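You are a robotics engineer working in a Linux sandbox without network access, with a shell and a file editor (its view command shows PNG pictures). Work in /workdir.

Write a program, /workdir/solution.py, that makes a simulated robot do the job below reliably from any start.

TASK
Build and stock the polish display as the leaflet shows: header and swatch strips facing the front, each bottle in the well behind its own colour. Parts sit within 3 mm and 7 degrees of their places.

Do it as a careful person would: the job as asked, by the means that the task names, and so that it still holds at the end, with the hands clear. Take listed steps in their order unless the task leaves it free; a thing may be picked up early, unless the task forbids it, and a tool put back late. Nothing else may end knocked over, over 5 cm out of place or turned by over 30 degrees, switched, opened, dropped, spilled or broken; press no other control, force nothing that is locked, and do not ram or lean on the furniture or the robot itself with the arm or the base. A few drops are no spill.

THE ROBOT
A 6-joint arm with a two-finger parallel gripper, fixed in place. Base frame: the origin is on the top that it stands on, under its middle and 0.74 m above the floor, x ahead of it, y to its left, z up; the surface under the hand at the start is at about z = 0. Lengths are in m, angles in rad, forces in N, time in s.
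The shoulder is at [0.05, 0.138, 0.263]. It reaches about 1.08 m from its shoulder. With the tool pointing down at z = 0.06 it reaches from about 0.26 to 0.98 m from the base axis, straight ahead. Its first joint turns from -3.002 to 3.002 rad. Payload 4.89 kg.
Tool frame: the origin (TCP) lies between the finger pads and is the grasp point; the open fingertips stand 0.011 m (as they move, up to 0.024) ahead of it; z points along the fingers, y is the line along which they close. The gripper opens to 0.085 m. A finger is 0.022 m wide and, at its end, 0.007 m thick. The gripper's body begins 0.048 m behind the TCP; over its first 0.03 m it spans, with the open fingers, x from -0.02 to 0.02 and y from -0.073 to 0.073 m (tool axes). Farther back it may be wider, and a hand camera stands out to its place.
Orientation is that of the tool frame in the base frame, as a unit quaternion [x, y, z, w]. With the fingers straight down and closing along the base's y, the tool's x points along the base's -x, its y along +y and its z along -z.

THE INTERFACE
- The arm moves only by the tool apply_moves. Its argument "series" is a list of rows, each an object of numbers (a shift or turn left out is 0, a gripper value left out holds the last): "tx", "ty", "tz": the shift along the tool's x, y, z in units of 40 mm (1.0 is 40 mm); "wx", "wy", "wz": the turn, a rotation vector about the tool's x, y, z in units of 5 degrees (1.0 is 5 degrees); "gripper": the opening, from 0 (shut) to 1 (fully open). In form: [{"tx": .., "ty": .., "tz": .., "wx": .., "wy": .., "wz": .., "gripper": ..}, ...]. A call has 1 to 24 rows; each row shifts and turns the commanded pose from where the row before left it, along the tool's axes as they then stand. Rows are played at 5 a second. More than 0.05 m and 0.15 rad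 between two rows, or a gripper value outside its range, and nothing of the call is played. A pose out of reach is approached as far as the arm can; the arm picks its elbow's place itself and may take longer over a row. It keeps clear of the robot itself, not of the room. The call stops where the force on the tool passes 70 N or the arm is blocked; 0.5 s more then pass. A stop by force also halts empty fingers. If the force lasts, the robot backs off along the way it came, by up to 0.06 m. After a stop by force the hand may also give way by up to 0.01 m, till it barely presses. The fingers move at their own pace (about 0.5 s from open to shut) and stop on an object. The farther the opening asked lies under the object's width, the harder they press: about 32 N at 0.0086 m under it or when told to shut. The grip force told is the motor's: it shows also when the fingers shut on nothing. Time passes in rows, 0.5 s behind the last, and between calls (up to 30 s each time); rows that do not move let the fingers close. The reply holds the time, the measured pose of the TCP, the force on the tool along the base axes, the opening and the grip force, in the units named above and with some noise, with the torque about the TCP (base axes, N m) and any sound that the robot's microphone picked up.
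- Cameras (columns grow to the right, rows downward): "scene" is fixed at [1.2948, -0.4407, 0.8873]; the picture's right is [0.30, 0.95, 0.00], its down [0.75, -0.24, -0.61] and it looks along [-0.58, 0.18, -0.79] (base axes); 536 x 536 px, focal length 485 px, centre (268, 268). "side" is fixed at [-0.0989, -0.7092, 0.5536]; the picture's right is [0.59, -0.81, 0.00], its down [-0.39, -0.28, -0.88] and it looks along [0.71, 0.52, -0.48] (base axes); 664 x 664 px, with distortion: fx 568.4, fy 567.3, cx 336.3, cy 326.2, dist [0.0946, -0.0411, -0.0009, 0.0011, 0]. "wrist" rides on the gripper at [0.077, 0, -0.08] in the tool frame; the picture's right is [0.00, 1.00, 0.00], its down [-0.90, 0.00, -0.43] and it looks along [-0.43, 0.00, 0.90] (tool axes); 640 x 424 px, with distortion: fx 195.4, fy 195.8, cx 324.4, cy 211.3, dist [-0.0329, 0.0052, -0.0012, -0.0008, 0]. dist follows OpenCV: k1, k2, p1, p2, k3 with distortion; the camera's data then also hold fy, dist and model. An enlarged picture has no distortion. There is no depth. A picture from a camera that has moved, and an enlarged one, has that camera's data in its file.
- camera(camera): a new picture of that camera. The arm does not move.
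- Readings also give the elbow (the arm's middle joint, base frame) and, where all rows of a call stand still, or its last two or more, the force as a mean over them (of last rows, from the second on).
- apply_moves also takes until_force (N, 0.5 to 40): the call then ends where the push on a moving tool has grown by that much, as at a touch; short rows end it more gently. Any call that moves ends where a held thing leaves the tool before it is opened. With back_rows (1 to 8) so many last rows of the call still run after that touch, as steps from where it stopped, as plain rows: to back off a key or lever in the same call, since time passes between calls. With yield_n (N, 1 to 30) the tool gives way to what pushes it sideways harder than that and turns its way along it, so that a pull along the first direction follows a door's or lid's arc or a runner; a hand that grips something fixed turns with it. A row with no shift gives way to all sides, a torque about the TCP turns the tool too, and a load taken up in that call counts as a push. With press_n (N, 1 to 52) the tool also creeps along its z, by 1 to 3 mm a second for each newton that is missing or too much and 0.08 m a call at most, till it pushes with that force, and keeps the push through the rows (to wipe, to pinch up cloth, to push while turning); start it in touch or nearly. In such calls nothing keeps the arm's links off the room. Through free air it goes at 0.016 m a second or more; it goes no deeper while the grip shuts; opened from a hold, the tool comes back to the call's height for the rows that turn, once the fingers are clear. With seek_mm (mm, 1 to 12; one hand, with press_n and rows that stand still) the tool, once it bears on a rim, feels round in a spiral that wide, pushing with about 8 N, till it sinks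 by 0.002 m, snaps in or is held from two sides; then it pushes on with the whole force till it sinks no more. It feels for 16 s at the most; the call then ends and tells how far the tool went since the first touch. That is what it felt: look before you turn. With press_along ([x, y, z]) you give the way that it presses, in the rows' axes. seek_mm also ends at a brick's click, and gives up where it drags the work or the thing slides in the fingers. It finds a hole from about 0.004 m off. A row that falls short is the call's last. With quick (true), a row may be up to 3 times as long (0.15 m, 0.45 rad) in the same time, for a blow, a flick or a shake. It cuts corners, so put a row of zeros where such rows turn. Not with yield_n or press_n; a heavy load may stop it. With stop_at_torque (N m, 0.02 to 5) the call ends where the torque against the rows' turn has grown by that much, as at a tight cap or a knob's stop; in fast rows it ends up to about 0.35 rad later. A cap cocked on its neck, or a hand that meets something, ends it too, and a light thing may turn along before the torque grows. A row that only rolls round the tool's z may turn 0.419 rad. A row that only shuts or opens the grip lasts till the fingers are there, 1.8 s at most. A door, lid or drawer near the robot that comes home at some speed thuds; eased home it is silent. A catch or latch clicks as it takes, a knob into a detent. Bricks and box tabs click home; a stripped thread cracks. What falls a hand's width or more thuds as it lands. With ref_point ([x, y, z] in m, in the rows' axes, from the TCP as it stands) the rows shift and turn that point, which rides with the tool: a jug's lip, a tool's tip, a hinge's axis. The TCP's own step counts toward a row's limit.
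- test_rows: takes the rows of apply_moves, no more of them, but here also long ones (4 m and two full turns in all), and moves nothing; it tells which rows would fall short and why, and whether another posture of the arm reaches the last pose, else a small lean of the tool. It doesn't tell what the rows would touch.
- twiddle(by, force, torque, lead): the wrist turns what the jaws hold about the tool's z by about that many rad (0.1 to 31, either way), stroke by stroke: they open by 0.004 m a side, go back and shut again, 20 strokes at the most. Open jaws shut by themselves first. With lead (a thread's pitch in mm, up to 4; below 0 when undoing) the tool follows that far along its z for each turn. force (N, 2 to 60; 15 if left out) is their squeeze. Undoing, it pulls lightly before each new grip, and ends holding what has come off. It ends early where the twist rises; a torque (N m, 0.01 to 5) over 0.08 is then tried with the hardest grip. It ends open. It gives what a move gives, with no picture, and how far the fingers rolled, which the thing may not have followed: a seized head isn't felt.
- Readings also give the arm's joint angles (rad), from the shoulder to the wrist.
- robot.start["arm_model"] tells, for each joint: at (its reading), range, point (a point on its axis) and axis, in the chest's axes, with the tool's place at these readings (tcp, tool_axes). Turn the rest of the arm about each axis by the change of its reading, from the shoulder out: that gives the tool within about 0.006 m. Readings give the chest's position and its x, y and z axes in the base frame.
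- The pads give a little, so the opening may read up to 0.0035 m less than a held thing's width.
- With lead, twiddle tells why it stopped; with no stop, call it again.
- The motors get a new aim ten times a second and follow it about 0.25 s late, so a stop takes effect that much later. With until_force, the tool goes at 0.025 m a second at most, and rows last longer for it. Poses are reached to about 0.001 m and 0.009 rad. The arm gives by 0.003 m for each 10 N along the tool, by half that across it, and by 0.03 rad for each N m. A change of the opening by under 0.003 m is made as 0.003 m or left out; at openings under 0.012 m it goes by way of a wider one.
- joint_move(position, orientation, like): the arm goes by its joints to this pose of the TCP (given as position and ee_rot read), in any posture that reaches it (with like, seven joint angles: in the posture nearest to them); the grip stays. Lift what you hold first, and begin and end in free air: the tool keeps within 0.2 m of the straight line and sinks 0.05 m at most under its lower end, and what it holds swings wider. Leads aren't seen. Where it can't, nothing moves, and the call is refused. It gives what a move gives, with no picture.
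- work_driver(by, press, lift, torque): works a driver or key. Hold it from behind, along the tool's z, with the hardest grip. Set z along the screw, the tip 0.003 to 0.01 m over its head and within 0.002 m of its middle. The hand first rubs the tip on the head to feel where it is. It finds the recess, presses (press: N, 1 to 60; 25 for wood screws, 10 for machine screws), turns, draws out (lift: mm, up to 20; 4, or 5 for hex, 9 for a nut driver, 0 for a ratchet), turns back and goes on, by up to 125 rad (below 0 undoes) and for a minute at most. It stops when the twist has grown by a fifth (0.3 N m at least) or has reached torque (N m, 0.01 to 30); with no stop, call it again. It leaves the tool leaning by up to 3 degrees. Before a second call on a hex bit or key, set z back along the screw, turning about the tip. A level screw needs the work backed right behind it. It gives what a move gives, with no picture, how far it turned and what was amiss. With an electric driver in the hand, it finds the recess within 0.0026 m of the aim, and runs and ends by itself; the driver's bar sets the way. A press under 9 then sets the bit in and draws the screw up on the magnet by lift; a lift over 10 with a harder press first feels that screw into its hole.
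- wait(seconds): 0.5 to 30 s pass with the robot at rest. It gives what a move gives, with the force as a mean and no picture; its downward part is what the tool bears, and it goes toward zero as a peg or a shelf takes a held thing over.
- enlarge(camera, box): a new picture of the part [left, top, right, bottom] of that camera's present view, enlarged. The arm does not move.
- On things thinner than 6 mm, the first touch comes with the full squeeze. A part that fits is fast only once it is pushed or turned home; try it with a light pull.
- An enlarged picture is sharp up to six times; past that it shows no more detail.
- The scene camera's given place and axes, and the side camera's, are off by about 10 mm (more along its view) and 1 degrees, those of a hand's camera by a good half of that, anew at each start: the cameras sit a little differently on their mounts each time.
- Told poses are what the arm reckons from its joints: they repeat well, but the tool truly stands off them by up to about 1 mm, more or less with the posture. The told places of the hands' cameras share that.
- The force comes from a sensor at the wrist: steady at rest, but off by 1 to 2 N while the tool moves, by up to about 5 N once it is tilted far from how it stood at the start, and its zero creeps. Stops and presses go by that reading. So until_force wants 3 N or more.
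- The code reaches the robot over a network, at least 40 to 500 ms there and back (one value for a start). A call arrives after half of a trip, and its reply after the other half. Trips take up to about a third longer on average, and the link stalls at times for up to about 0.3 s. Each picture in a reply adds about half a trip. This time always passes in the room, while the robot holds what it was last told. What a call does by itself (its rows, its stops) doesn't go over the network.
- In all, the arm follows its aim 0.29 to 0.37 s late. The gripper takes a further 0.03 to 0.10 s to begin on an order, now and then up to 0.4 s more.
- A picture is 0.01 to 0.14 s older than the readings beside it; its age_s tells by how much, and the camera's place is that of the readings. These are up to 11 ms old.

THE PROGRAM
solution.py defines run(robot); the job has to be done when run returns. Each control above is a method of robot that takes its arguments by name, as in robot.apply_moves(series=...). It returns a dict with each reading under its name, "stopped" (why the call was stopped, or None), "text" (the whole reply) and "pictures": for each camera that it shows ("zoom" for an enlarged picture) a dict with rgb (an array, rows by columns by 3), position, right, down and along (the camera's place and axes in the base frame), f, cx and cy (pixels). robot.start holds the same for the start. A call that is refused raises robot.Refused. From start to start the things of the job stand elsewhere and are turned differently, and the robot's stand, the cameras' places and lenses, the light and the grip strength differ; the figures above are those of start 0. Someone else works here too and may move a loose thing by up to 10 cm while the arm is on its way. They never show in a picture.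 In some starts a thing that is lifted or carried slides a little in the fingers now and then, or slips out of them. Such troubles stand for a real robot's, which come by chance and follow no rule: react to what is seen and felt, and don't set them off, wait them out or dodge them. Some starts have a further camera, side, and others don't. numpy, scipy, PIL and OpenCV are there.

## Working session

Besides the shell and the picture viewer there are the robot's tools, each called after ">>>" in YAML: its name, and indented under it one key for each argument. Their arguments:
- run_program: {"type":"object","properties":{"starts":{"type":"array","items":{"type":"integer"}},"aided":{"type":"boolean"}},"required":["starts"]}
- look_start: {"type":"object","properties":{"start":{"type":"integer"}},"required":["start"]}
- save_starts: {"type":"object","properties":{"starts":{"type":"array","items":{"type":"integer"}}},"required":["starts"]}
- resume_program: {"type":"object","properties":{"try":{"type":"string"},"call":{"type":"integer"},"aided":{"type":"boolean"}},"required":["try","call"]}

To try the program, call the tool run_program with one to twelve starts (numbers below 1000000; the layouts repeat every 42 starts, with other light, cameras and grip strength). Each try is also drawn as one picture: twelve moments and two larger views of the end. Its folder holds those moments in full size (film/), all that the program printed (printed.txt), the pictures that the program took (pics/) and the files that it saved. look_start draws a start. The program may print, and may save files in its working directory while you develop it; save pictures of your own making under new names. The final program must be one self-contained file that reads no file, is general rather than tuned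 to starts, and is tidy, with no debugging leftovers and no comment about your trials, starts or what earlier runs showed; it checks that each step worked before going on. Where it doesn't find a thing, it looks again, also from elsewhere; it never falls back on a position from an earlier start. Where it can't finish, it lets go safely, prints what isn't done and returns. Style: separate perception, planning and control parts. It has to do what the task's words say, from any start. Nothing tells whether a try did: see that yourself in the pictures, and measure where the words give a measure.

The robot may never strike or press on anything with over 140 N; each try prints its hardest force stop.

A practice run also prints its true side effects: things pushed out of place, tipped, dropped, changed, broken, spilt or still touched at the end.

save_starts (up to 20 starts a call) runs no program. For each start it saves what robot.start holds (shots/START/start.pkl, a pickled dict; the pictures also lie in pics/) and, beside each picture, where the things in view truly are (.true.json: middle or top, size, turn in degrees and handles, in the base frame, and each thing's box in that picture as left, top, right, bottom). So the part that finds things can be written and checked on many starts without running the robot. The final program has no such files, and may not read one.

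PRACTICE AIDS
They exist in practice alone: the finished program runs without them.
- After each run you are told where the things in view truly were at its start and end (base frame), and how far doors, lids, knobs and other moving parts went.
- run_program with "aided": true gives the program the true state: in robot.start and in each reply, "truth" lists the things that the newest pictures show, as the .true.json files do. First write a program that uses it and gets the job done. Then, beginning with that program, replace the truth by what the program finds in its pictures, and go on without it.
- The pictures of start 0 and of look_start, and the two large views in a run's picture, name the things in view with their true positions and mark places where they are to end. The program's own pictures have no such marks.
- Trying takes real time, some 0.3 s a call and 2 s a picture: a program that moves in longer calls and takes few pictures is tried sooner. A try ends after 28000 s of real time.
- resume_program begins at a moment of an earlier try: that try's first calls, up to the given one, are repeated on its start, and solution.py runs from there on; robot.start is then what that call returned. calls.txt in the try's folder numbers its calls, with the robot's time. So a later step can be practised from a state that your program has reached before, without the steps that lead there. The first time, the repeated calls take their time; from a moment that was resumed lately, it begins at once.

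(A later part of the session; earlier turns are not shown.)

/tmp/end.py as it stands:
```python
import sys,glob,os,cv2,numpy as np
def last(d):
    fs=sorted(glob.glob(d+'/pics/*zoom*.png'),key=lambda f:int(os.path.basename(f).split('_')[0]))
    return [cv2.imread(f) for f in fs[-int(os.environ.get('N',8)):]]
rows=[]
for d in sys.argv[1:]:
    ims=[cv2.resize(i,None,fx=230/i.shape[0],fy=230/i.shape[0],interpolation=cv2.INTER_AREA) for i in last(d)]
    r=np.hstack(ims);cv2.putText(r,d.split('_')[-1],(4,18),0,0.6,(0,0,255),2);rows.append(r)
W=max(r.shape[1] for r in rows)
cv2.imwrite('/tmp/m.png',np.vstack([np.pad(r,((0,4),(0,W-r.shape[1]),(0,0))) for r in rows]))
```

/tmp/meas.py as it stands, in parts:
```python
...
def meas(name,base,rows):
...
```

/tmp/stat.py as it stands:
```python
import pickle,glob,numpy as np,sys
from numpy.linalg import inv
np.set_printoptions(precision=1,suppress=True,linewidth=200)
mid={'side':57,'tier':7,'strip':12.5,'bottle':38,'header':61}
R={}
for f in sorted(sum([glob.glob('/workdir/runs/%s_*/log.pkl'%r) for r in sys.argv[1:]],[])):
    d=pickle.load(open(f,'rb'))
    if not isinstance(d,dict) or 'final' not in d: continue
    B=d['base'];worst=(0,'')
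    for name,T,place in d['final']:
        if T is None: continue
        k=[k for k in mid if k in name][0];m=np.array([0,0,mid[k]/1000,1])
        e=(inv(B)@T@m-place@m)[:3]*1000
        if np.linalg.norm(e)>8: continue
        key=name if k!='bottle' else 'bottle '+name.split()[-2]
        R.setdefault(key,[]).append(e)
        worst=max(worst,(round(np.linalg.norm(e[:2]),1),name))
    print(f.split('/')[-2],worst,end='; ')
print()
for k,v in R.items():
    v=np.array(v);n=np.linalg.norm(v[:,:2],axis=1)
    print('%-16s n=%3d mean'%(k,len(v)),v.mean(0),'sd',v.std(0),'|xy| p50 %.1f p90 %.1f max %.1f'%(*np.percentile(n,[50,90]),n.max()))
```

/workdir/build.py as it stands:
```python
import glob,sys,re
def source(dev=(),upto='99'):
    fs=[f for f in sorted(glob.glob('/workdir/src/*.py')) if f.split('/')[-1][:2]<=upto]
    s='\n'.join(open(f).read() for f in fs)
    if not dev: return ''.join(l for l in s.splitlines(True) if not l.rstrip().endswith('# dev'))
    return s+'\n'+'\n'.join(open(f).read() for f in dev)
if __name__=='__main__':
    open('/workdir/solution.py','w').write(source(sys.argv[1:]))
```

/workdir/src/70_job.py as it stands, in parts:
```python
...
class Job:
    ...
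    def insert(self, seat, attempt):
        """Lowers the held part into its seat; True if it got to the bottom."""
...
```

>>> run_program:
  starts: [4218,4221,4223,4226]
  aided: true

```text
start 4218: the program ran to its end; ended at 844 s after 731 calls; force stops 0; side effects: none; picture: runs/036_start4218/film.png
truly, at the start (base frame, m): display base middle [0.584, -0.249, 0.01], turned 4.0 degrees; stepped side middle [0.876, -0.254, 0.061], turned 0.0 degrees; display tier middle [0.926, -0.457, 0.023], turned 0.0 degrees; stepped side middle [0.976, -0.307, 0.061], turned 0.0 degrees; display tier middle [0.926, -0.374, 0.023], turned 0.0 degrees; header panel middle [0.926, -0.201, 0.065], turned 0.0 degrees; red lacquer bottle middle [0.206, -0.234, 0.042], turned -4.0 degrees; pink lacquer bottle middle [0.362, -0.246, 0.042], turned -4.0 degrees; orange lacquer bottle middle [0.267, -0.456, 0.042], turned -4.0 degrees; yellow lacquer bottle middle [0.195, -0.378, 0.042], turned -4.0 degrees; cream swatch strip middle [0.598, -0.406, 0.017], turned -2.0 degrees; purple lacquer bottle middle [0.345, -0.462, 0.042], turned -4.0 degrees; blue lacquer bottle middle [0.273, -0.384, 0.042], turned -4.0 degrees; teal lacquer bottle middle [0.201, -0.306, 0.042], turned -4.0 degrees; green lacquer bottle middle [0.278, -0.312, 0.042], turned -4.0 degrees; silver swatch strip middle [0.596, -0.474, 0.017], turned -2.0 degrees
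truly, at the end (base frame, m): display base middle [0.584, -0.249, 0.01], turned 4.0 degrees; stepped side middle [0.471, -0.229, 0.063], turned 94.0 degrees; display tier middle [0.582, -0.204, 0.097], turned 4.0 degrees; stepped side middle [0.694, -0.214, 0.063], turned 94.0 degrees; display tier middle [0.586, -0.259, 0.062], turned 4.0 degrees; header panel middle [0.579, -0.164, 0.149], turned 4.0 degrees; red lacquer bottle middle [0.516, -0.313, 0.048], turned -16.0 degrees; pink lacquer bottle middle [0.565, -0.31, 0.048], turned -31.0 degrees; orange lacquer bottle middle [0.612, -0.306, 0.048], turned -16.0 degrees; yellow lacquer bottle middle [0.661, -0.304, 0.048], turned 0.0 degrees; cream swatch strip middle [0.59, -0.335, 0.025], turned 4.0 degrees; purple lacquer bottle middle [0.513, -0.258, 0.097], turned -17.0 degrees; blue lacquer bottle middle [0.561, -0.255, 0.097], turned -17.0 degrees; teal lacquer bottle middle [0.609, -0.251, 0.097], turned -2.0 degrees; green lacquer bottle middle [0.656, -0.247, 0.097], turned -17.0 degrees; silver swatch strip middle [0.587, -0.279, 0.074], turned 4.0 degrees
The display is built and stocked.

start 4221: the program ran to its end; ended at 978 s after 793 calls; force stops 0; side effects: none; picture: runs/036_start4221/film.png
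truly, at the start (base frame, m): display base middle [0.616, -0.195, 0.01], turned 5.0 degrees; stepped side middle [0.908, -0.2, 0.061], turned 0.0 degrees; display tier middle [0.914, -0.428, 0.023], turned -175.0 degrees; stepped side middle [1.008, -0.253, 0.061], turned 0.0 degrees; display tier middle [0.958, -0.32, 0.023], turned 0.0 degrees; header panel middle [0.958, -0.147, 0.065], turned 0.0 degrees; red lacquer bottle middle [0.219, -0.169, 0.042], turned 1.0 degrees; pink lacquer bottle middle [0.36, -0.164, 0.042], turned 91.0 degrees; orange lacquer bottle middle [0.302, -0.383, 0.042], turned 1.0 degrees; yellow lacquer bottle middle [0.222, -0.313, 0.042], turned 1.0 degrees; cream swatch strip middle [0.653, -0.356, 0.017], turned -1.0 degrees; purple lacquer bottle middle [0.38, -0.381, 0.042], turned 1.0 degrees; blue lacquer bottle middle [0.3, -0.311, 0.042], turned 1.0 degrees; teal lacquer bottle middle [0.221, -0.241, 0.042], turned 1.0 degrees; green lacquer bottle middle [0.299, -0.239, 0.042], turned 1.0 degrees; silver swatch strip middle [0.652, -0.424, 0.017], turned -1.0 degrees
truly, at the end (base frame, m): display base middle [0.616, -0.195, 0.01], turned 5.0 degrees; stepped side middle [0.502, -0.177, 0.063], turned 95.0 degrees; display tier middle [0.617, -0.204, 0.062], turned 5.0 degrees; stepped side middle [0.726, -0.157, 0.063], turned 95.0 degrees; display tier middle [0.613, -0.149, 0.097], turned 5.0 degrees; header panel middle [0.61, -0.113, 0.149], turned 5.0 degrees; red lacquer bottle middle [0.55, -0.259, 0.048], turned -21.0 degrees; pink lacquer bottle middle [0.597, -0.255, 0.048], turned -128.0 degrees; orange lacquer bottle middle [0.646, -0.252, 0.048], turned -9.0 degrees; yellow lacquer bottle middle [0.693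, -0.248, 0.048], turned -10.0 degrees; cream swatch strip middle [0.623, -0.279, 0.025], turned 5.0 degrees; purple lacquer bottle middle [0.544, -0.203, 0.097], turned -23.0 degrees; blue lacquer bottle middle [0.592, -0.199, 0.097], turned -8.0 degrees; teal lacquer bottle middle [0.641, -0.195, 0.097], turned -9.0 degrees; green lacquer bottle middle [0.688, -0.19, 0.097], turned 157.0 degrees; silver swatch strip middle [0.618, -0.223, 0.074], turned 5.0 degrees
left side: it slid in the fingers
bottle 1 of the bottom row: it slid in the fingers
The display is built and stocked.

start 4223: the program ran to its end; ended at 885 s after 725 calls; force stops 0; side effects: none; picture: runs/036_start4223/film.png
truly, at the start (base frame, m): display base middle [0.606, -0.179, 0.01], turned -1.0 degrees; stepped side middle [0.868, -0.2, 0.061], turned -2.0 degrees; display tier middle [0.911, -0.405, 0.023], turned -2.0 degrees; stepped side middle [0.966, -0.256, 0.061], turned -2.0 degrees; display tier middle [0.914, -0.322, 0.023], turned -2.0 degrees; header panel middle [0.92, -0.149, 0.065], turned -2.0 degrees; red lacquer bottle middle [0.214, -0.178, 0.042], turned 7.0 degrees; pink lacquer bottle middle [0.375, -0.143, 0.042], turned 115.0 degrees; orange lacquer bottle middle [0.316, -0.384, 0.042], turned 7.0 degrees; yellow lacquer bottle middle [0.23, -0.322, 0.042], turned 7.0 degrees; cream swatch strip middle [0.589, -0.349, 0.017], turned 5.0 degrees; purple lacquer bottle middle [0.393, -0.375, 0.042], turned 7.0 degrees; blue lacquer bottle middle [0.308, -0.313, 0.042], turned 7.0 degrees; teal lacquer bottle middle [0.222, -0.25, 0.042], turned 7.0 degrees; green lacquer bottle middle [0.299, -0.241, 0.042], turned 7.0 degrees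; silver swatch strip middle [0.594, -0.417, 0.017], turned 5.0 degrees
truly, at the end (base frame, m): display base middle [0.606, -0.179, 0.01], turned -1.0 degrees; stepped side middle [0.494, -0.149, 0.063], turned 89.0 degrees; display tier middle [0.607, -0.133, 0.097], turned -1.0 degrees; stepped side middle [0.719, -0.153, 0.063], turned 89.0 degrees; display tier middle [0.607, -0.189, 0.062], turned -1.0 degrees; header panel middle [0.607, -0.097, 0.149], turned -1.0 degrees; red lacquer bottle middle [0.534, -0.237, 0.048], turned -24.0 degrees; pink lacquer bottle middle [0.582, -0.238, 0.048], turned 69.0 degrees; orange lacquer bottle middle [0.63, -0.239, 0.048], turned -9.0 degrees; yellow lacquer bottle middle [0.678, -0.239, 0.048], turned -9.0 degrees; cream swatch strip middle [0.605, -0.264, 0.025], turned -1.0 degrees; purple lacquer bottle middle [0.535, -0.182, 0.097], turned -24.0 degrees; blue lacquer bottle middle [0.583, -0.182, 0.097], turned -9.0 degrees; teal lacquer bottle middle [0.63, -0.183, 0.097], turned -9.0 degrees; green lacquer bottle middle [0.679, -0.183, 0.097], turned 156.0 degrees; silver swatch strip middle [0.606, -0.209, 0.074], turned -1.0 degrees
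The display is built and stocked.

start 4226: the program ran to its end; ended at 1272 s after 847 calls; force stops 0; side effects: none; picture: runs/036_start4226/film.png
truly, at the start (base frame, m): display base middle [0.611, -0.262, 0.01], turned -5.0 degrees; stepped side middle [0.888, -0.267, 0.061], turned 0.0 degrees; display tier middle [0.939, -0.47, 0.023], turned 0.0 degrees; stepped side middle [0.988, -0.319, 0.061], turned 0.0 degrees; display tier middle [0.938, -0.387, 0.023], turned 0.0 degrees; header panel middle [0.937, -0.214, 0.065], turned 0.0 degrees; red lacquer bottle middle [0.179, -0.241, 0.042], turned 14.0 degrees; pink lacquer bottle middle [0.33, -0.202, 0.042], turned 14.0 degrees; orange lacquer bottle middle [0.308, -0.431, 0.042], turned 14.0 degrees; yellow lacquer bottle middle [0.214, -0.38, 0.042], turned 14.0 degrees; cream swatch strip middle [0.59, -0.409, 0.017], turned 0.0 degrees; purple lacquer bottle middle [0.383, -0.412, 0.042], turned 14.0 degrees; blue lacquer bottle middle [0.29, -0.361, 0.042], turned 14.0 degrees; teal lacquer bottle middle [0.197, -0.31, 0.042], turned 14.0 degrees; green lacquer bottle middle [0.272, -0.291, 0.042], turned 14.0 degrees; silver swatch strip middle [0.59, -0.477, 0.017], turned 0.0 degrees
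truly, at the end (base frame, m): display base middle [0.612, -0.262, 0.01], turned -5.0 degrees; stepped side middle [0.502, -0.225, 0.063], turned 85.0 degrees; display tier middle [0.615, -0.216, 0.097], turned -5.0 degrees; stepped side middle [0.726, -0.243, 0.063], turned 85.0 degrees; display tier middle [0.612, -0.272, 0.062], turned -5.0 degrees; header panel middle [0.62, -0.177, 0.149], turned -5.0 degrees; red lacquer bottle middle [0.536, -0.314, 0.048], turned 10.0 degrees; pink lacquer bottle middle [0.583, -0.319, 0.048], turned -20.0 degrees; orange lacquer bottle middle [0.631, -0.322, 0.048], turned 175.0 degrees; yellow lacquer bottle middle [0.679, -0.327, 0.048], turned 10.0 degrees; cream swatch strip middle [0.605, -0.347, 0.025], turned -5.0 degrees; purple lacquer bottle middle [0.541, -0.259, 0.097], turned -20.0 degrees; blue lacquer bottle middle [0.588, -0.264, 0.097], turned -6.0 degrees; teal lacquer bottle middle [0.636, -0.268, 0.097], turned 10.0 degrees; green lacquer bottle middle [0.684, -0.271, 0.097], turned -7.0 degrees; silver swatch strip middle [0.611, -0.291, 0.074], turned -5.0 degrees
top strip: it is not in the fingers
bottle 2 of the middle row: it is not in the fingers
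The display is built and stocked.
```

```bash
cd /workdir && cat > /tmp/m36.py <<'EOF'
import sys;sys.path.insert(0,'/tmp')
from meas import meas
meas(4218,(584,-249,4),[(471,-229,63),(694,-214,63),(586,-259,62),(582,-204,97),(579,-164,149),(516,-313,48),(565,-310,48),(612,-306,48),(661,-304,48),(590,-335,25),(513,-258,97),(561,-255,97),(609,-251,97),(656,-247,97),(587,-279,74)])
meas(4221,(616,-195,5),[(502,-177,63),(726,-157,63),(617,-204,62),(613,-149,97),(610,-113,149),(550,-259,48),(597,-255,48),(646,-252,48),(693,-248,48),(623,-279,25),(544,-203,97),(592,-199,97),(641,-195,97),(688,-190,97),(618,-223,74)])
meas(4223,(606,-179,-1),[(494,-149,63),(719,-153,63),(607,-189,62),(607,-133,97),(607,-97,149),(534,-237,48),(582,-238,48),(630,-239,48),(678,-239,48),(605,-264,25),(535,-182,97),(583,-182,97),(630,-183,97),(679,-183,97),(606,-209,74)])
meas(4226,(612,-262,-5),[(502,-225,63),(726,-243,63),(612,-272,62),(615,-216,97),(620,-177,149),(536,-314,48),(583,-319,48),(631,-322,48),(679,-327,48),(605,-347,25),(541,-259,97),(588,-264,97),(636,-268,97),(684,-271,97),(611,-291,74)])
EOF
python /tmp/m36.py; python /tmp/stat.py 036; grep "pick \|before\|centre\|seated" runs/036_start4221/log.txt | cut -c1-130 | head -60; grep -h "centre" runs/036_*/log.txt | grep -v None | head
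```

```text
4218 yaw 3.95 worst yellow 1.6 mm [ 1.  -1.2  0. ] | header [0.9 1.1 0. ] mean 1.0
4221 yaw 4.85 worst header 2.0 mm [ 1.  -1.8  0. ] | header [ 1.  -1.8  0. ] mean 1.1
4223 yaw -0.65 worst header 2.0 mm [ 0.1 -2.   0. ] | header [ 0.1 -2.   0. ] mean 0.9
4226 yaw -4.70 worst header 1.7 mm [1.  1.4 0. ] | header [1.  1.4 0. ] mean 0.8
036_start4218 (np.float64(2.4), 'header'); 036_start4221 (np.float64(2.1), 'header'); 036_start4223 (np.float64(1.9), 'bottle 3 of the middle row'); 036_start4226 (np.float64(1.9), 'header'); 
left side        n=  4 mean [ 0.2  0.  -0.5] sd [0.2 0.6 0.1] |xy| p50 0.6 p90 0.9 max 1.0
right side       n=  4 mean [-0.2  0.6 -0.3] sd [0.3 0.5 0.2] |xy| p50 0.6 p90 1.2 max 1.3
middle tier      n=  4 mean [ 0.2  0.  -0.7] sd [0.4 0.1 0.2] |xy| p50 0.4 p90 0.5 max 0.6
top tier         n=  4 mean [ 0.2  0.2 -0.5] sd [0.4 0.3 0.3] |xy| p50 0.6 p90 0.7 max 0.7
bottom strip     n=  4 mean [ 0.1 -0.2 -0.5] sd [0.3 0.1 0.4] |xy| p50 0.3 p90 0.6 max 0.7
middle strip     n=  4 mean [ 0.2 -0.  -0.7] sd [0.4 0.2 0.4] |xy| p50 0.5 p90 0.6 max 0.6
top strip        n=  4 mean [-0.1  0.2 -0.4] sd [0.4 0.3 0.5] |xy| p50 0.5 p90 0.7 max 0.7
bottle bottom    n= 16 mean [ 0.3 -0.2 -0.9] sd [0.4 0.5 0.4] |xy| p50 0.8 p90 1.1 max 1.4
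bottle middle    n= 16 mean [ 0.2  0.1 -1.1] sd [0.6 0.7 0.4] |xy| p50 0.7 p90 1.4 max 1.9
bottle top       n= 16 mean [ 0.1 -0.1 -0.7] sd [0.6 0.6 0.3] |xy| p50 0.8 p90 1.2 max 1.5
header           n=  4 mean [-0.1  0.2 -0.5] sd [0.3 1.9 0.4] |xy| p50 2.0 p90 2.3 max 2.4
  94 #28 pick left side (909.2 -199.8 3.6 | -0.1 -0.5 0.3) grasp (1.8 0.0 95.6 | 0.0 -5.0 180.0) 0.0
 141 #34   seated (-58.4 -403.0 -1.9 | -94.9 -0.2 0.2) 0.58 [ -1.76 407.08  94.94]
 141 #34 pick left side (909.5 -200.3 3.9 | -0.0 -0.2 0.2) grasp (1.8 0.0 95.6 | 0.0 -5.0 180.0) 0.0
 174 #42   before (-0.1 -0.7 -0.7 | 0.0 0.2 -0.0) [0.3 0.3 8. ]
 175 #42   centre (-0.3 -0.4 -0.6 | 0.1 0.2 -0.2) [1.3 0.7 0.3] None
 179 #46   seated (-0.1 -0.2 -0.6 | 0.1 -0.3 0.0) 0.65 [-0.2   0.75  0.35]
 179 #46 pick right side (1008.4 -252.6 4.1 | 0.2 -0.1 0.6) grasp (-4.5 0.0 97.0 | 0.0 -20.0 180.0) 0.0
 215 #54   before (-0.3 -0.2 -0.4 | 0.2 -0.2 0.0) [ 1.2 -2.7  6.6]
 216 #54   centre (-0.3 0.0 -0.1 | 0.1 0.0 0.1) [ 2.4 -2.7 -0.4] None
 220 #58   seated (0.1 0.2 -0.5 | 0.2 -0.2 0.3) 0.64 [-0.33  0.54  0.34]
 220 #58 pick middle tier (914.6 -428.6 15.9 | -174.6 0.1 -0.2) grasp (5.4 -0.0 24.4 | 180.0 -15.0 180.0) 0.0
 260 #66   before (0.3 -1.1 -0.8 | 0.1 0.1 -0.0) [-1.   0.   6.5]
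 262 #66   centre (-0.1 -0.5 -0.3 | 0.0 -0.1 0.2) [ 0.3 -1.3 -2.1] None
 266 #70   seated (-0.2 -0.4 -0.7 | 0.1 -0.0 0.0) 0.66 [-0.73  0.9   0.08]
 266 #70 pick top tier (958.6 -320.4 16.0 | 0.0 -0.0 0.1) grasp (-5.4 0.0 24.4 | 0.0 -15.0 180.0) 0.0
 303 #78   before (1.1 -0.2 -0.4 | 0.1 -0.2 0.0) [-1.2  2.   7.4]
 304 #78   centre (1.1 -0.2 -0.4 | 0.1 -0.2 0.0) [-0.7  1.   2. ] None
 308 #82   seated (0.8 0.0 -0.5 | 0.1 -0.0 -0.0) 0.68 [-0.36  0.92  0.11]
 308 #82 pick bottom strip (654.0 -357.2 3.2 | -1.4 0.1 -2.3) grasp (-4.3 -1.6 39.3 | -0.4 -10.0 -177.7) 0.0
 339 #90   before (0.1 -0.1 -0.3 | 0.1 -0.0 0.3) [-2.2  2.5 10.7]
 340 #90   centre (0.1 -0.1 -0.3 | 0.1 -0.0 0.3) [0.2 0.9 1.3] None
 344 #94   seated (0.0 -0.2 -0.2 | 0.0 -0.1 0.2) 0.82 [0.   0.33 0.22]
 344 #94 pick middle strip (653.1 -423.2 3.2 | -1.5 -0.1 2.9) grasp (-4.3 2.0 39.2 | 0.5 -10.0 177.0) 0.0
 374 #102   before (0.1 -0.8 -0.6 | 0.2 -0.1 0.3) [-1.3  2.4 10. ]
 376 #102   centre (-0.4 -0.3 -0.5 | 0.1 -0.1 0.2) [0.2 0.6 0.9] None
 380 #106   seated (-0.4 -0.0 -0.4 | 0.0 -0.0 0.6) 0.75 [-0.36  0.61  0.6 ]
 380 #106 pick top strip (652.9 -390.8 3.8 | -1.5 -0.1 -0.4) grasp (-4.3 -0.2 39.3 | -0.1 -10.0 -179.6) 0.0
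 411 #114   before (0.9 0.2 -0.2 | 0.4 -0.0 -0.0) [-1.3  1.8  9.6]
 412 #114   centre (-0.4 0.1 -0.2 | 0.4 -0.0 -0.0) [0.1 0.4 1. ] None
 416 #118   seated (0.3 0.1 -0.1 | 0.3 -0.0 0.5) 0.77 [-0.12  0.31  0.59]
 425 #120 pick bottle 1 of the bottom row (219.2 -168.6 2.9 | 0.5 -0.0 0.3) grasp (3.2 -5.5 74.7 | 120.0 -15.0 180.0) 90.0
 463 #126   seated (-322.5 118.7 -5.8 | 115.7 0.3 1.1) 0.58 [ -5.47 343.33   1.17]
 463 #126 pick bottle 1 of the bottom row (218.8 -169.4 3.7 | 120.7 0.4 1.1) grasp (-6.4 0.0 74.7 | 0.0 -15.0 180.0) 90.0
 492 #134   before (0.5 -0.8 -1.3 | -0.1 -0.1 -0.3) [-2.3  1.6  7.8]
 494 #134   centre (0.5 -0.7 -1.3 | -0.1 -0.0 -0.2) [-0.4  0.9  0.5] None
 498 #138   seated (1.2 1.5 -0.9 | 90.0 -1.4 -0.5) 0.57 [-0.49  1.41  1.46]
 498 #138 pick bottle 2 of the bottom row (360.3 -163.5 3.1 | -0.7 -0.0 0.2) grasp (3.0 -3.0 74.2 | 135.0 -10.0 180.0) -90.0
 532 #146   before (0.2 -0.5 -0.6 | -0.1 -0.0 -0.1) [-1.8  2.1  7.7]
 533 #146   centre (0.3 -0.3 -0.6 | -0.0 -0.0 0.0) [0.1 0.6 0.9] None
 537 #150   seated (-1.0 -1.5 -0.7 | -90.0 -1.4 -0.3) 0.65 [-0.27  1.14  1.49]
 537 #150 pick bottle 3 of the bottom row (302.0 -383.6 3.0 | -0.3 0.2 -0.0) grasp (1.1 -4.1 74.2 | 105.0 -10.0 180.0) 90.0
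 572 #158   before (-0.2 0.2 -1.1 | -0.0 -0.0 0.3) [-1.  -0.1  5.8]
 573 #158   centre (-0.2 0.4 -0.6 | -0.1 0.1 0.2) [-0.7 -0.1  0.1] None
 577 #162   seated (0.9 0.2 -0.9 | 90.0 -0.3 -0.4) 0.6 [-0.77  1.13  0.54]
 577 #162 pick bottle 4 of the bottom row (222.5 -313.0 2.8 | 0.6 0.0 0.1) grasp (1.1 -4.1 74.2 | 105.0 -10.0 180.0) 90.0
 609 #170   before (-0.7 1.0 -1.1 | 0.2 -0.2 0.5) [-2.   0.8  6.8]
 610 #170   centre (-0.9 0.8 -0.6 | -0.0 -0.0 0.4) [-0.5  0.4 -0.6] None
 614 #174   seated (0.2 -0.9 -0.9 | 90.0 -0.3 -0.3) 0.6 [-0.81  1.44  0.41]
 614 #174 pick bottle 1 of the middle row (380.5 -381.8 3.1 | -0.2 -0.2 0.0) grasp (2.1 -3.7 74.2 | 120.0 -10.0 180.0) 90.0
 644 #182   before (0.1 -0.3 -1.2 | 0.1 -0.3 0.1) [-1.9  1.5  8.3]
 645 #182   centre (0.3 0.3 -1.3 | 0.1 -0.1 0.2) [-0.3 -0.2  0.4] None
 649 #186   seated (-0.3 0.5 -1.0 | 90.0 -0.1 0.2) 0.6 [-0.91  1.08  0.23]
 649 #186 pick bottle 2 of the middle row (300.5 -311.4 3.0 | -1.0 0.0 0.0) grasp (1.1 -4.1 74.2 | 105.0 -10.0 180.0) 90.0
 680 #194   before (-0.7 0.3 -1.2 | 0.1 0.1 -0.1) [-1.1  0.9  5.1]
 681 #194   centre (0.1 0.9 -0.5 | 0.2 0.2 -0.0) [ 0.3 -0.4 -0.2] None
 685 #198   seated (-0.5 0.6 -0.9 | 90.0 -0.1 -0.2) 0.62 [-0.85  1.27  0.25]
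 685 #198 pick bottle 3 of the middle row (220.8 -240.9 2.9 | -0.1 0.1 0.1) grasp (1.1 -4.1 74.2 | 105.0 -10.0 180.0) 90.0
 718 #206   before (-0.4 0.6 -1.0 | -0.1 -0.3 0.1) [-0.1  1.5  8.1]
 719 #206   centre (-0.4 0.4 -0.2 | -0.0 -0.4 0.0) [ 0.6  0.1 -0.2] None
 723 #210   seated (0.1 0.1 -0.8 | 90.0 -0.3 0.1) 0.63 [-0.74  0.86  0.33]
```

```bash
cd /workdir && python build.py && cp solution.py /tmp/final_v2.py && diff /tmp/final_v1.py solution.py; grep -n "log(\|STATE\|# dev\|open(\|pickle\|truth" solution.py; python -c "
import solution,random
r=random.Random(20270102);s=[]
while len(s)<12:
    n=r.randrange(10000,999999)
    if n%42 not in [k%42 for k in s]: s.append(n)
print(s,[k%42 for k in s])"; python -m pyflakes solution.py 2>&1 | head -3; awk 'length>120' solution.py | wc -l
```

```text
1814a1815
>         bottom = 0.004 if kind is BOTTLES else 0.002
1823c1824
<                 if 0.002 < height() < 0.011:
---
>                 if bottom < height() < 0.012:
1826c1827
<             if height() > 0.002 and attempt and kind is not BOTTLES:
---
>             if height() > bottom and attempt and kind is not BOTTLES:
1829c1830,1836
<         return height() < 0.002
---
>         return height() < bottom
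> 
>     def centre(self, place):
>         """Eases the seated part towards its true place, since the play of the seats adds up from part to part."""
>         arm = self.arm
>         off = np.clip((place @ inv(self.hold) - arm.pose)[:2, 3], -0.001, 0.001)
>         arm.follow([frame(arm.aim[:3, :3], arm.pose[:3, 3] + (*off, 0))])
1851a1859
>                 self.centre(self.world.base.pose @ step.place @ turn)
517:        field = view.edge_field(round(1.4 ** round(np.log(radius) / np.log(1.4)))).reshape(-1, 8)
653:    return np.log(np.median(samples, 0) + 0.06) if samples else np.full(3, np.nan)
[253190, 928241, 65167, 164747, 112992, 674413, 923582, 377926, 579834, 649205, 856999, 531133] [14, 41, 25, 23, 12, 19, 2, 10, 24, 11, 31, 1]
python3.13: No module named pyflakes
0
```

>>> run_program:
  starts: [253190,928241,65167,164747,112992,674413]
  aided: false

```text
start 253190: the program ran to its end; ended at 995 s after 771 calls; force stops 0; side effects: none; picture: runs/037_start253190/film.png
truly, at the start (base frame, m): display base middle [0.664, -0.213, 0.01], turned -6.0 degrees; stepped side middle [0.931, -0.22, 0.061], turned 6.0 degrees; display tier middle [1.002, -0.417, 0.023], turned 6.0 degrees; stepped side middle [1.036, -0.262, 0.061], turned 6.0 degrees; display tier middle [0.993, -0.334, 0.023], turned 6.0 degrees; header panel middle [0.976, -0.162, 0.065], turned 6.0 degrees; red lacquer bottle middle [0.294, -0.183, 0.042], turned -5.0 degrees; pink lacquer bottle middle [0.45, -0.195, 0.042], turned -5.0 degrees; orange lacquer bottle middle [0.355, -0.404, 0.042], turned -5.0 degrees; yellow lacquer bottle middle [0.283, -0.326, 0.042], turned -5.0 degrees; cream swatch strip middle [0.684, -0.361, 0.017], turned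 -1.0 degrees; purple lacquer bottle middle [0.432, -0.41, 0.042], turned -5.0 degrees; blue lacquer bottle middle [0.36, -0.332, 0.042], turned -5.0 degrees; teal lacquer bottle middle [0.288, -0.254, 0.042], turned -5.0 degrees; green lacquer bottle middle [0.366, -0.26, 0.042], turned -5.0 degrees; silver swatch strip middle [0.683, -0.429, 0.017], turned -1.0 degrees
truly, at the end (base frame, m): display base middle [0.664, -0.213, 0.01], turned -6.0 degrees; stepped side middle [0.556, -0.173, 0.063], turned 84.0 degrees; display tier middle [0.67, -0.166, 0.097], turned -6.0 degrees; stepped side middle [0.779, -0.196, 0.063], turned 84.0 degrees; display tier middle [0.663, -0.222, 0.062], turned -6.0 degrees; header panel middle [0.673, -0.131, 0.149], turned -6.0 degrees; red lacquer bottle middle [0.587, -0.263, 0.048], turned -40.0 degrees; pink lacquer bottle middle [0.634, -0.27, 0.048], turned -55.0 degrees; orange lacquer bottle middle [0.682, -0.274, 0.048], turned -25.0 degrees; yellow lacquer bottle middle [0.729, -0.28, 0.048], turned -26.0 degrees; cream swatch strip middle [0.656, -0.298, 0.025], turned -6.0 degrees; purple lacquer bottle middle [0.593, -0.208, 0.097], turned -41.0 degrees; blue lacquer bottle middle [0.641, -0.213, 0.097], turned 140.0 degrees; teal lacquer bottle middle [0.688, -0.217, 0.097], turned -40.0 degrees; green lacquer bottle middle [0.736, -0.223, 0.097], turned 139.0 degrees; silver swatch strip middle [0.661, -0.241, 0.074], turned -6.0 degrees
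top tier: it is not in the fingers
header: it is not in the fingers
The display is built and stocked.

start 928241: the program ran to its end; ended at 1006 s after 759 calls; force stops 0; side effects: none; picture: runs/037_start928241/film.png
truly, at the start (base frame, m): display base middle [0.56, -0.248, 0.01], turned -8.0 degrees; stepped side middle [0.87, -0.255, 0.061], turned -8.0 degrees; display tier middle [0.892, -0.463, 0.023], turned -8.0 degrees; stepped side middle [0.961, -0.321, 0.061], turned -8.0 degrees; display tier middle [0.877, -0.377, 0.023], turned 179.0 degrees; header panel middle [0.926, -0.209, 0.065], turned -8.0 degrees; red lacquer bottle middle [0.193, -0.219, 0.042], turned 0.0 degrees; pink lacquer bottle middle [0.349, -0.219, 0.042], turned 0.0 degrees; orange lacquer bottle middle [0.27, -0.435, 0.042], turned 0.0 degrees; yellow lacquer bottle middle [0.193, -0.363, 0.042], turned 0.0 degrees; cream swatch strip middle [0.559, -0.411, 0.017], turned -8.0 degrees; purple lacquer bottle middle [0.348, -0.435, 0.042], turned 0.0 degrees; blue lacquer bottle middle [0.271, -0.363, 0.042], turned 0.0 degrees; teal lacquer bottle middle [0.193, -0.291, 0.042], turned 0.0 degrees; green lacquer bottle middle [0.271, -0.291, 0.042], turned 0.0 degrees; silver swatch strip middle [0.55, -0.479, 0.017], turned -8.0 degrees
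truly, at the end (base frame, m): display base middle [0.56, -0.248, 0.01], turned -8.0 degrees; stepped side middle [0.453, -0.205, 0.063], turned 82.0 degrees; display tier middle [0.567, -0.202, 0.097], turned -8.0 degrees; stepped side middle [0.675, -0.235, 0.063], turned 82.0 degrees; display tier middle [0.559, -0.257, 0.062], turned -8.0 degrees; header panel middle [0.572, -0.166, 0.149], turned -7.0 degrees; red lacquer bottle middle [0.481, -0.297, 0.048], turned -23.0 degrees; pink lacquer bottle middle [0.529, -0.303, 0.048], turned -34.0 degrees; orange lacquer bottle middle [0.577, -0.31, 0.048], turned -23.0 degrees; yellow lacquer bottle middle [0.624, -0.317, 0.048], turned -7.0 degrees; cream swatch strip middle [0.549, -0.332, 0.025], turned -8.0 degrees; purple lacquer bottle middle [0.489, -0.241, 0.097], turned -27.0 degrees; blue lacquer bottle middle [0.536, -0.246, 0.097], turned 157.0 degrees; teal lacquer bottle middle [0.584, -0.253, 0.097], turned 172.0 degrees; green lacquer bottle middle [0.632, -0.26, 0.097], turned -24.0 degrees; silver swatch strip middle [0.557, -0.276, 0.074], turned -8.0 degrees
top strip: the fingers met something beside it
The display is built and stocked.

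start 65167: the program ran to its end; ended at 805 s after 725 calls; force stops 0; side effects: none; picture: runs/037_start65167/film.png
truly, at the start (base frame, m): display base middle [0.553, -0.24, 0.01], turned -4.0 degrees; stepped side middle [0.826, -0.261, 0.061], turned 4.0 degrees; display tier middle [0.85, -0.474, 0.023], turned 2.0 degrees; stepped side middle [0.93, -0.306, 0.061], turned 4.0 degrees; display tier middle [0.885, -0.377, 0.023], turned 4.0 degrees; header panel middle [0.872, -0.204, 0.065], turned 4.0 degrees; red lacquer bottle middle [0.188, -0.235, 0.042], turned 1.0 degrees; pink lacquer bottle middle [0.344, -0.234, 0.042], turned 1.0 degrees; orange lacquer bottle middle [0.268, -0.45, 0.042], turned 1.0 degrees; yellow lacquer bottle middle [0.189, -0.379, 0.042], turned 1.0 degrees; cream swatch strip middle [0.552, -0.399, 0.017], turned -10.0 degrees; purple lacquer bottle middle [0.346, -0.45, 0.042], turned 1.0 degrees; blue lacquer bottle middle [0.267, -0.378, 0.042], turned 1.0 degrees; teal lacquer bottle middle [0.189, -0.307, 0.042], turned 1.0 degrees; green lacquer bottle middle [0.267, -0.306, 0.042], turned 1.0 degrees; silver swatch strip middle [0.541, -0.466, 0.017], turned -10.0 degrees
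truly, at the end (base frame, m): display base middle [0.553, -0.24, 0.01], turned -4.0 degrees; stepped side middle [0.443, -0.204, 0.063], turned 86.0 degrees; display tier middle [0.555, -0.194, 0.097], turned -4.0 degrees; stepped side middle [0.667, -0.219, 0.063], turned 86.0 degrees; display tier middle [0.552, -0.25, 0.062], turned -4.0 degrees; header panel middle [0.557, -0.155, 0.149], turned -4.0 degrees; red lacquer bottle middle [0.476, -0.294, 0.048], turned -3.0 degrees; pink lacquer bottle middle [0.524, -0.297, 0.048], turned -32.0 degrees; orange lacquer bottle middle [0.572, -0.3, 0.048], turned -18.0 degrees; yellow lacquer bottle middle [0.622, -0.304, 0.048], turned -4.0 degrees; cream swatch strip middle [0.547, -0.325, 0.025], turned -4.0 degrees; purple lacquer bottle middle [0.48, -0.239, 0.097], turned -19.0 degrees; blue lacquer bottle middle [0.529, -0.242, 0.097], turned 163.0 degrees; teal lacquer bottle middle [0.577, -0.245, 0.097], turned 177.0 degrees; green lacquer bottle middle [0.625, -0.248, 0.097], turned 162.0 degrees; silver swatch strip middle [0.55, -0.269, 0.074], turned -4.0 degrees
The display is built and stocked.

start 164747: the program ran to its end; ended at 899 s after 778 calls; force stops 0; side effects: none; picture: runs/037_start164747/film.png
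truly, at the start (base frame, m): display base middle [0.606, -0.179, 0.01], turned -1.0 degrees; stepped side middle [0.868, -0.2, 0.061], turned -2.0 degrees; display tier middle [0.911, -0.405, 0.023], turned -2.0 degrees; stepped side middle [0.966, -0.256, 0.061], turned -2.0 degrees; display tier middle [0.914, -0.322, 0.023], turned -2.0 degrees; header panel middle [0.92, -0.149, 0.065], turned -2.0 degrees; red lacquer bottle middle [0.214, -0.178, 0.042], turned 7.0 degrees; pink lacquer bottle middle [0.375, -0.143, 0.042], turned 115.0 degrees; orange lacquer bottle middle [0.316, -0.384, 0.042], turned 7.0 degrees; yellow lacquer bottle middle [0.23, -0.322, 0.042], turned 7.0 degrees; cream swatch strip middle [0.589, -0.349, 0.017], turned 5.0 degrees; purple lacquer bottle middle [0.393, -0.375, 0.042], turned 7.0 degrees; blue lacquer bottle middle [0.308, -0.313, 0.042], turned 7.0 degrees; teal lacquer bottle middle [0.222, -0.25, 0.042], turned 7.0 degrees; green lacquer bottle middle [0.299, -0.241, 0.042], turned 7.0 degrees; silver swatch strip middle [0.594, -0.417, 0.017], turned 5.0 degrees
truly, at the end (base frame, m): display base middle [0.606, -0.179, 0.01], turned -1.0 degrees; stepped side middle [0.494, -0.15, 0.063], turned 89.0 degrees; display tier middle [0.607, -0.133, 0.097], turned -1.0 degrees; stepped side middle [0.719, -0.153, 0.063], turned 89.0 degrees; display tier middle [0.607, -0.189, 0.062], turned -1.0 degrees; header panel middle [0.608, -0.095, 0.149], turned -1.0 degrees; red lacquer bottle middle [0.533, -0.237, 0.048], turned -25.0 degrees; pink lacquer bottle middle [0.581, -0.238, 0.048], turned 69.0 degrees; orange lacquer bottle middle [0.63, -0.238, 0.048], turned -9.0 degrees; yellow lacquer bottle middle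 [0.678, -0.239, 0.048], turned -8.0 degrees; cream swatch strip middle [0.605, -0.264, 0.025], turned -1.0 degrees; purple lacquer bottle middle [0.535, -0.181, 0.097], turned -24.0 degrees; blue lacquer bottle middle [0.582, -0.182, 0.097], turned -4.0 degrees; teal lacquer bottle middle [0.63, -0.182, 0.097], turned -9.0 degrees; green lacquer bottle middle [0.678, -0.182, 0.097], turned -25.0 degrees; silver swatch strip middle [0.606, -0.208, 0.074], turned -1.0 degrees
middle tier: it is not in the fingers
header: it slid in the fingers
The display is built and stocked.

start 112992: the program ran to its end; ended at 944 s after 784 calls; force stops 0; side effects: none; picture: runs/037_start112992/film.png
truly, at the start (base frame, m): display base middle [0.563, -0.276, 0.01], turned 0.0 degrees; stepped side middle [0.827, -0.25, 0.061], turned 0.0 degrees; display tier middle [0.864, -0.48, 0.023], turned 6.0 degrees; stepped side middle [0.928, -0.303, 0.061], turned 0.0 degrees; display tier middle [0.878, -0.37, 0.023], turned 0.0 degrees; header panel middle [0.877, -0.197, 0.065], turned 0.0 degrees; red lacquer bottle middle [0.168, -0.244, 0.042], turned 3.0 degrees; pink lacquer bottle middle [0.324, -0.236, 0.042], turned 3.0 degrees; orange lacquer bottle middle [0.258, -0.456, 0.042], turned 3.0 degrees; yellow lacquer bottle middle [0.176, -0.388, 0.042], turned 3.0 degrees; cream swatch strip middle [0.59, -0.409, 0.017], turned 0.0 degrees; purple lacquer bottle middle [0.336, -0.451, 0.042], turned 3.0 degrees; blue lacquer bottle middle [0.254, -0.384, 0.042], turned 3.0 degrees; teal lacquer bottle middle [0.172, -0.316, 0.042], turned 3.0 degrees; green lacquer bottle middle [0.25, -0.312, 0.042], turned 3.0 degrees; silver swatch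 strip middle [0.59, -0.477, 0.017], turned 0.0 degrees
truly, at the end (base frame, m): display base middle [0.563, -0.276, 0.01], turned 1.0 degrees; stepped side middle [0.451, -0.25, 0.063], turned 91.0 degrees; display tier middle [0.564, -0.231, 0.097], turned 1.0 degrees; stepped side middle [0.675, -0.248, 0.063], turned 91.0 degrees; display tier middle [0.564, -0.287, 0.062], turned 1.0 degrees; header panel middle [0.564, -0.194, 0.149], turned 1.0 degrees; red lacquer bottle middle [0.492, -0.336, 0.048], turned 3.0 degrees; pink lacquer bottle middle [0.541, -0.335, 0.048], turned -26.0 degrees; orange lacquer bottle middle [0.588, -0.336, 0.048], turned -10.0 degrees; yellow lacquer bottle middle [0.636, -0.335, 0.048], turned 4.0 degrees; cream swatch strip middle [0.565, -0.362, 0.025], turned 1.0 degrees; purple lacquer bottle middle [0.492, -0.28, 0.097], turned -10.0 degrees; blue lacquer bottle middle [0.54, -0.281, 0.097], turned -11.0 degrees; teal lacquer bottle middle [0.587, -0.28, 0.097], turned 4.0 degrees; green lacquer bottle middle [0.636, -0.28, 0.097], turned -10.0 degrees; silver swatch strip middle [0.565, -0.307, 0.074], turned 1.0 degrees
middle tier: it is not in the fingers
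bottle 4 of the middle row: it is not in the fingers
The display is built and stocked.

start 674413: the program ran to its end; ended at 1025 s after 894 calls; force stops 0; side effects: none; picture: runs/037_start674413/film.png
truly, at the start (base frame, m): display base middle [0.521, 0.159, 0.01], turned 55.0 degrees; stepped side middle [0.722, 0.347, 0.061], turned 52.0 degrees; display tier middle [0.914, 0.262, 0.023], turned 52.0 degrees; stepped side middle [0.825, 0.394, 0.061], turned 52.0 degrees; display tier middle [0.848, 0.313, 0.023], turned 52.0 degrees; header panel middle [0.711, 0.419, 0.065], turned 52.0 degrees; red lacquer bottle middle [0.215, -0.126, 0.042], turned 46.0 degrees; pink lacquer bottle middle [0.318, 0.001, 0.042], turned 134.0 degrees; orange lacquer bottle middle [0.425, -0.219, 0.042], turned 46.0 degrees; yellow lacquer bottle middle [0.319, -0.226, 0.042], turned 46.0 degrees; cream swatch strip middle [0.636, 0.057, 0.017], turned 45.0 degrees; purple lacquer bottle middle [0.479, -0.163, 0.042], turned 46.0 degrees; blue lacquer bottle middle [0.373, -0.17, 0.042], turned 46.0 degrees; teal lacquer bottle middle [0.267, -0.176, 0.042], turned 46.0 degrees; green lacquer bottle middle [0.321, -0.12, 0.042], turned 46.0 degrees; silver swatch strip middle [0.684, 0.009, 0.017], turned 45.0 degrees
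truly, at the end (base frame, m): display base middle [0.521, 0.159, 0.01], turned 55.0 degrees; stepped side middle [0.434, 0.084, 0.063], turned 145.0 degrees; display tier middle [0.484, 0.186, 0.097], turned 55.0 degrees; stepped side middle [0.563, 0.267, 0.063], turned 145.0 degrees; display tier middle [0.53, 0.154, 0.062], turned 55.0 degrees; header panel middle [0.452, 0.207, 0.149], turned 55.0 degrees; red lacquer bottle middle [0.529, 0.066, 0.048], turned 56.0 degrees; pink lacquer bottle middle [0.555, 0.106, 0.048], turned 130.0 degrees; orange lacquer bottle middle [0.584, 0.145, 0.048], turned 57.0 degrees; yellow lacquer bottle middle [0.61, 0.183, 0.048], turned 73.0 degrees; cream swatch strip middle [0.591, 0.11, 0.025], turned 55.0 degrees; purple lacquer bottle middle [0.483, 0.098, 0.097], turned 56.0 degrees; blue lacquer bottle middle [0.51, 0.137, 0.097], turned 55.0 degrees; teal lacquer bottle middle [0.539, 0.176, 0.097], turned 71.0 degrees; green lacquer bottle middle [0.565, 0.216, 0.097], turned -125.0 degrees; silver swatch strip middle [0.545, 0.142, 0.074], turned 55.0 degrees
middle tier: it was moved
top strip: it is not in the fingers
top strip: it is not in the fingers
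The display is built and stocked.
```

```bash
cd /workdir && cmp solution.py /tmp/final_v2.py && echo same && cat > /tmp/m37.py <<'EOF'
import sys;sys.path.insert(0,'/tmp')
from meas import meas
meas(253190,(664,-213,-6),[(556,-173,63),(779,-196,63),(663,-222,62),(670,-166,97),(673,-131,149),(587,-263,48),(634,-270,48),(682,-274,48),(729,-280,48),(656,-298,25),(593,-208,97),(641,-213,97),(688,-217,97),(736,-223,97),(661,-241,74)])
meas(928241,(560,-248,-8),[(453,-205,63),(675,-235,63),(559,-257,62),(567,-202,97),(572,-166,149),(481,-297,48),(529,-303,48),(577,-310,48),(624,-317,48),(549,-332,25),(489,-241,97),(536,-246,97),(584,-253,97),(632,-260,97),(557,-276,74)])
meas(65167,(553,-240,-4),[(443,-204,63),(667,-219,63),(552,-250,62),(555,-194,97),(557,-155,149),(476,-294,48),(524,-297,48),(572,-300,48),(622,-304,48),(547,-325,25),(480,-239,97),(529,-242,97),(577,-245,97),(625,-248,97),(550,-269,74)])
meas(164747,(606,-179,-1),[(494,-150,63),(719,-153,63),(607,-189,62),(607,-133,97),(608,-95,149),(533,-237,48),(581,-238,48),(630,-238,48),(678,-239,48),(605,-264,25),(535,-181,97),(582,-182,97),(630,-182,97),(678,-182,97),(606,-208,74)])
meas(112992,(563,-276,1),[(451,-250,63),(675,-248,63),(564,-287,62),(564,-231,97),(564,-194,149),(492,-336,48),(541,-335,48),(588,-336,48),(636,-335,48),(565,-362,25),(492,-280,97),(540,-281,97),(587,-280,97),(636,-280,97),(565,-307,74)])
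meas(674413,(521,159,55),[(434,84,63),(563,267,63),(530,154,62),(484,186,97),(452,207,149),(529,66,48),(555,106,48),(584,145,48),(610,183,48),(591,110,25),(483,98,97),(510,137,97),(539,176,97),(565,216,97),(545,142,74)])
EOF
python /tmp/m37.py v; N=4 python /tmp/end.py runs/037_start253190 runs/037_start928241 runs/037_start65167 && cp /tmp/m.png /tmp/m1.png && N=4 python /tmp/end.py runs/037_start164747 runs/037_start112992 runs/037_start674413 && cp /tmp/m.png /tmp/m2.png
```

```text
same
sideA(0.4,0.5) sideB(0.6,0.9) tierM(-0.1,0.9) tierT(1.1,1.4) header(0.4,-1.5) red(0.6,1.2) pink(0.1,-0.8) orange(0.3,0.2) yellow(-0.4,-0.8) cream(0.9,-0.4) purple(0.9,0.6) blue(1.1,0.6) teal(0.3,1.5) green(0.7,0.6) silver(-0.1,0.8)
253190 yaw -6.00 worst tierT 1.7 mm [1.1 1.4 0. ] | header [ 0.4 -1.5  0. ] mean 1.1
sideA(0.2,0.4) sideB(0.2,0.2) tierM(0.2,0.9) tierT(0.8,0.5) header(1.0,-1.1) red(0.2,-0.1) pink(0.6,0.4) orange(1.1,-0.2) yellow(0.6,-0.9) cream(0.3,0.3) purple(0.7,0.5) blue(-0.1,1.8) teal(0.5,1.2) green(1.0,0.7) silver(0.8,0.8)
928241 yaw -7.65 worst blue 1.8 mm [-0.1  1.8  0. ] | header [ 1.  -1.1  0. ] mean 0.9
sideA(-0.1,0.6) sideB(0.4,0.5) tierM(-0.3,-0.0) tierT(-1.1,0.0) header(-1.6,1.1) red(-1.3,0.0) pink(-1.2,0.2) orange(-1.1,0.4) yellow(1.1,-0.3) cream(-0.4,-0.2) purple(-0.9,-0.8) blue(0.2,-0.6) teal(0.3,-0.4) green(0.4,-0.2) silver(-1.1,-0.1)
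65167 yaw -3.80 worst header 2.0 mm [-1.6  1.1  0. ] | header [-1.6  1.1  0. ] mean 0.9
sideA(-0.3,-0.4) sideB(0.7,-0.6) tierM(1.1,0.0) tierT(0.4,0.0) header(1.0,0.0) red(-0.3,0.1) pink(-0.3,-0.3) orange(0.7,0.3) yellow(0.7,-0.1) cream(0.0,-0.0) purple(1.0,0.1) blue(0.0,-0.3) teal(0.0,0.3) green(0.0,0.9) silver(0.4,0.0)
164747 yaw -0.70 worst tierM 1.1 mm [1.1 0.  0. ] | header [1. 0. 0.] mean 0.6
sideA(0.2,-1.0) sideB(0.2,-1.0) tierM(0.9,-1.0) tierT(1.4,-1.0) header(1.7,-2.0) red(0.5,-0.4) pink(1.5,0.2) orange(0.5,-1.2) yellow(0.5,-0.6) cream(1.2,-1.0) purple(1.0,-0.4) blue(1.0,-1.8) teal(-0.0,-1.2) green(1.0,-1.6) silver(1.7,-2.0)
112992 yaw 0.50 worst silver 2.7 mm [ 1.7 -2.   0. ] | header [ 1.7 -2.   0. ] mean 1.5
sideA(0.6,0.1) sideB(0.5,-0.3) tierM(1.1,-0.2) tierT(0.8,-0.2) header(-0.4,0.1) red(0.5,-1.0) pink(0.2,0.7) orange(0.8,-0.6) yellow(-1.2,-0.0) cream(0.2,-0.4) purple(0.2,-1.0) blue(-0.3,-0.7) teal(0.3,-2.0) green(-0.1,-0.2) silver(-0.1,-0.4)
674413 yaw 54.90 worst teal 2.0 mm [ 0.3 -2.   0. ] | header [-0.4  0.1  0. ] mean 0.8
```

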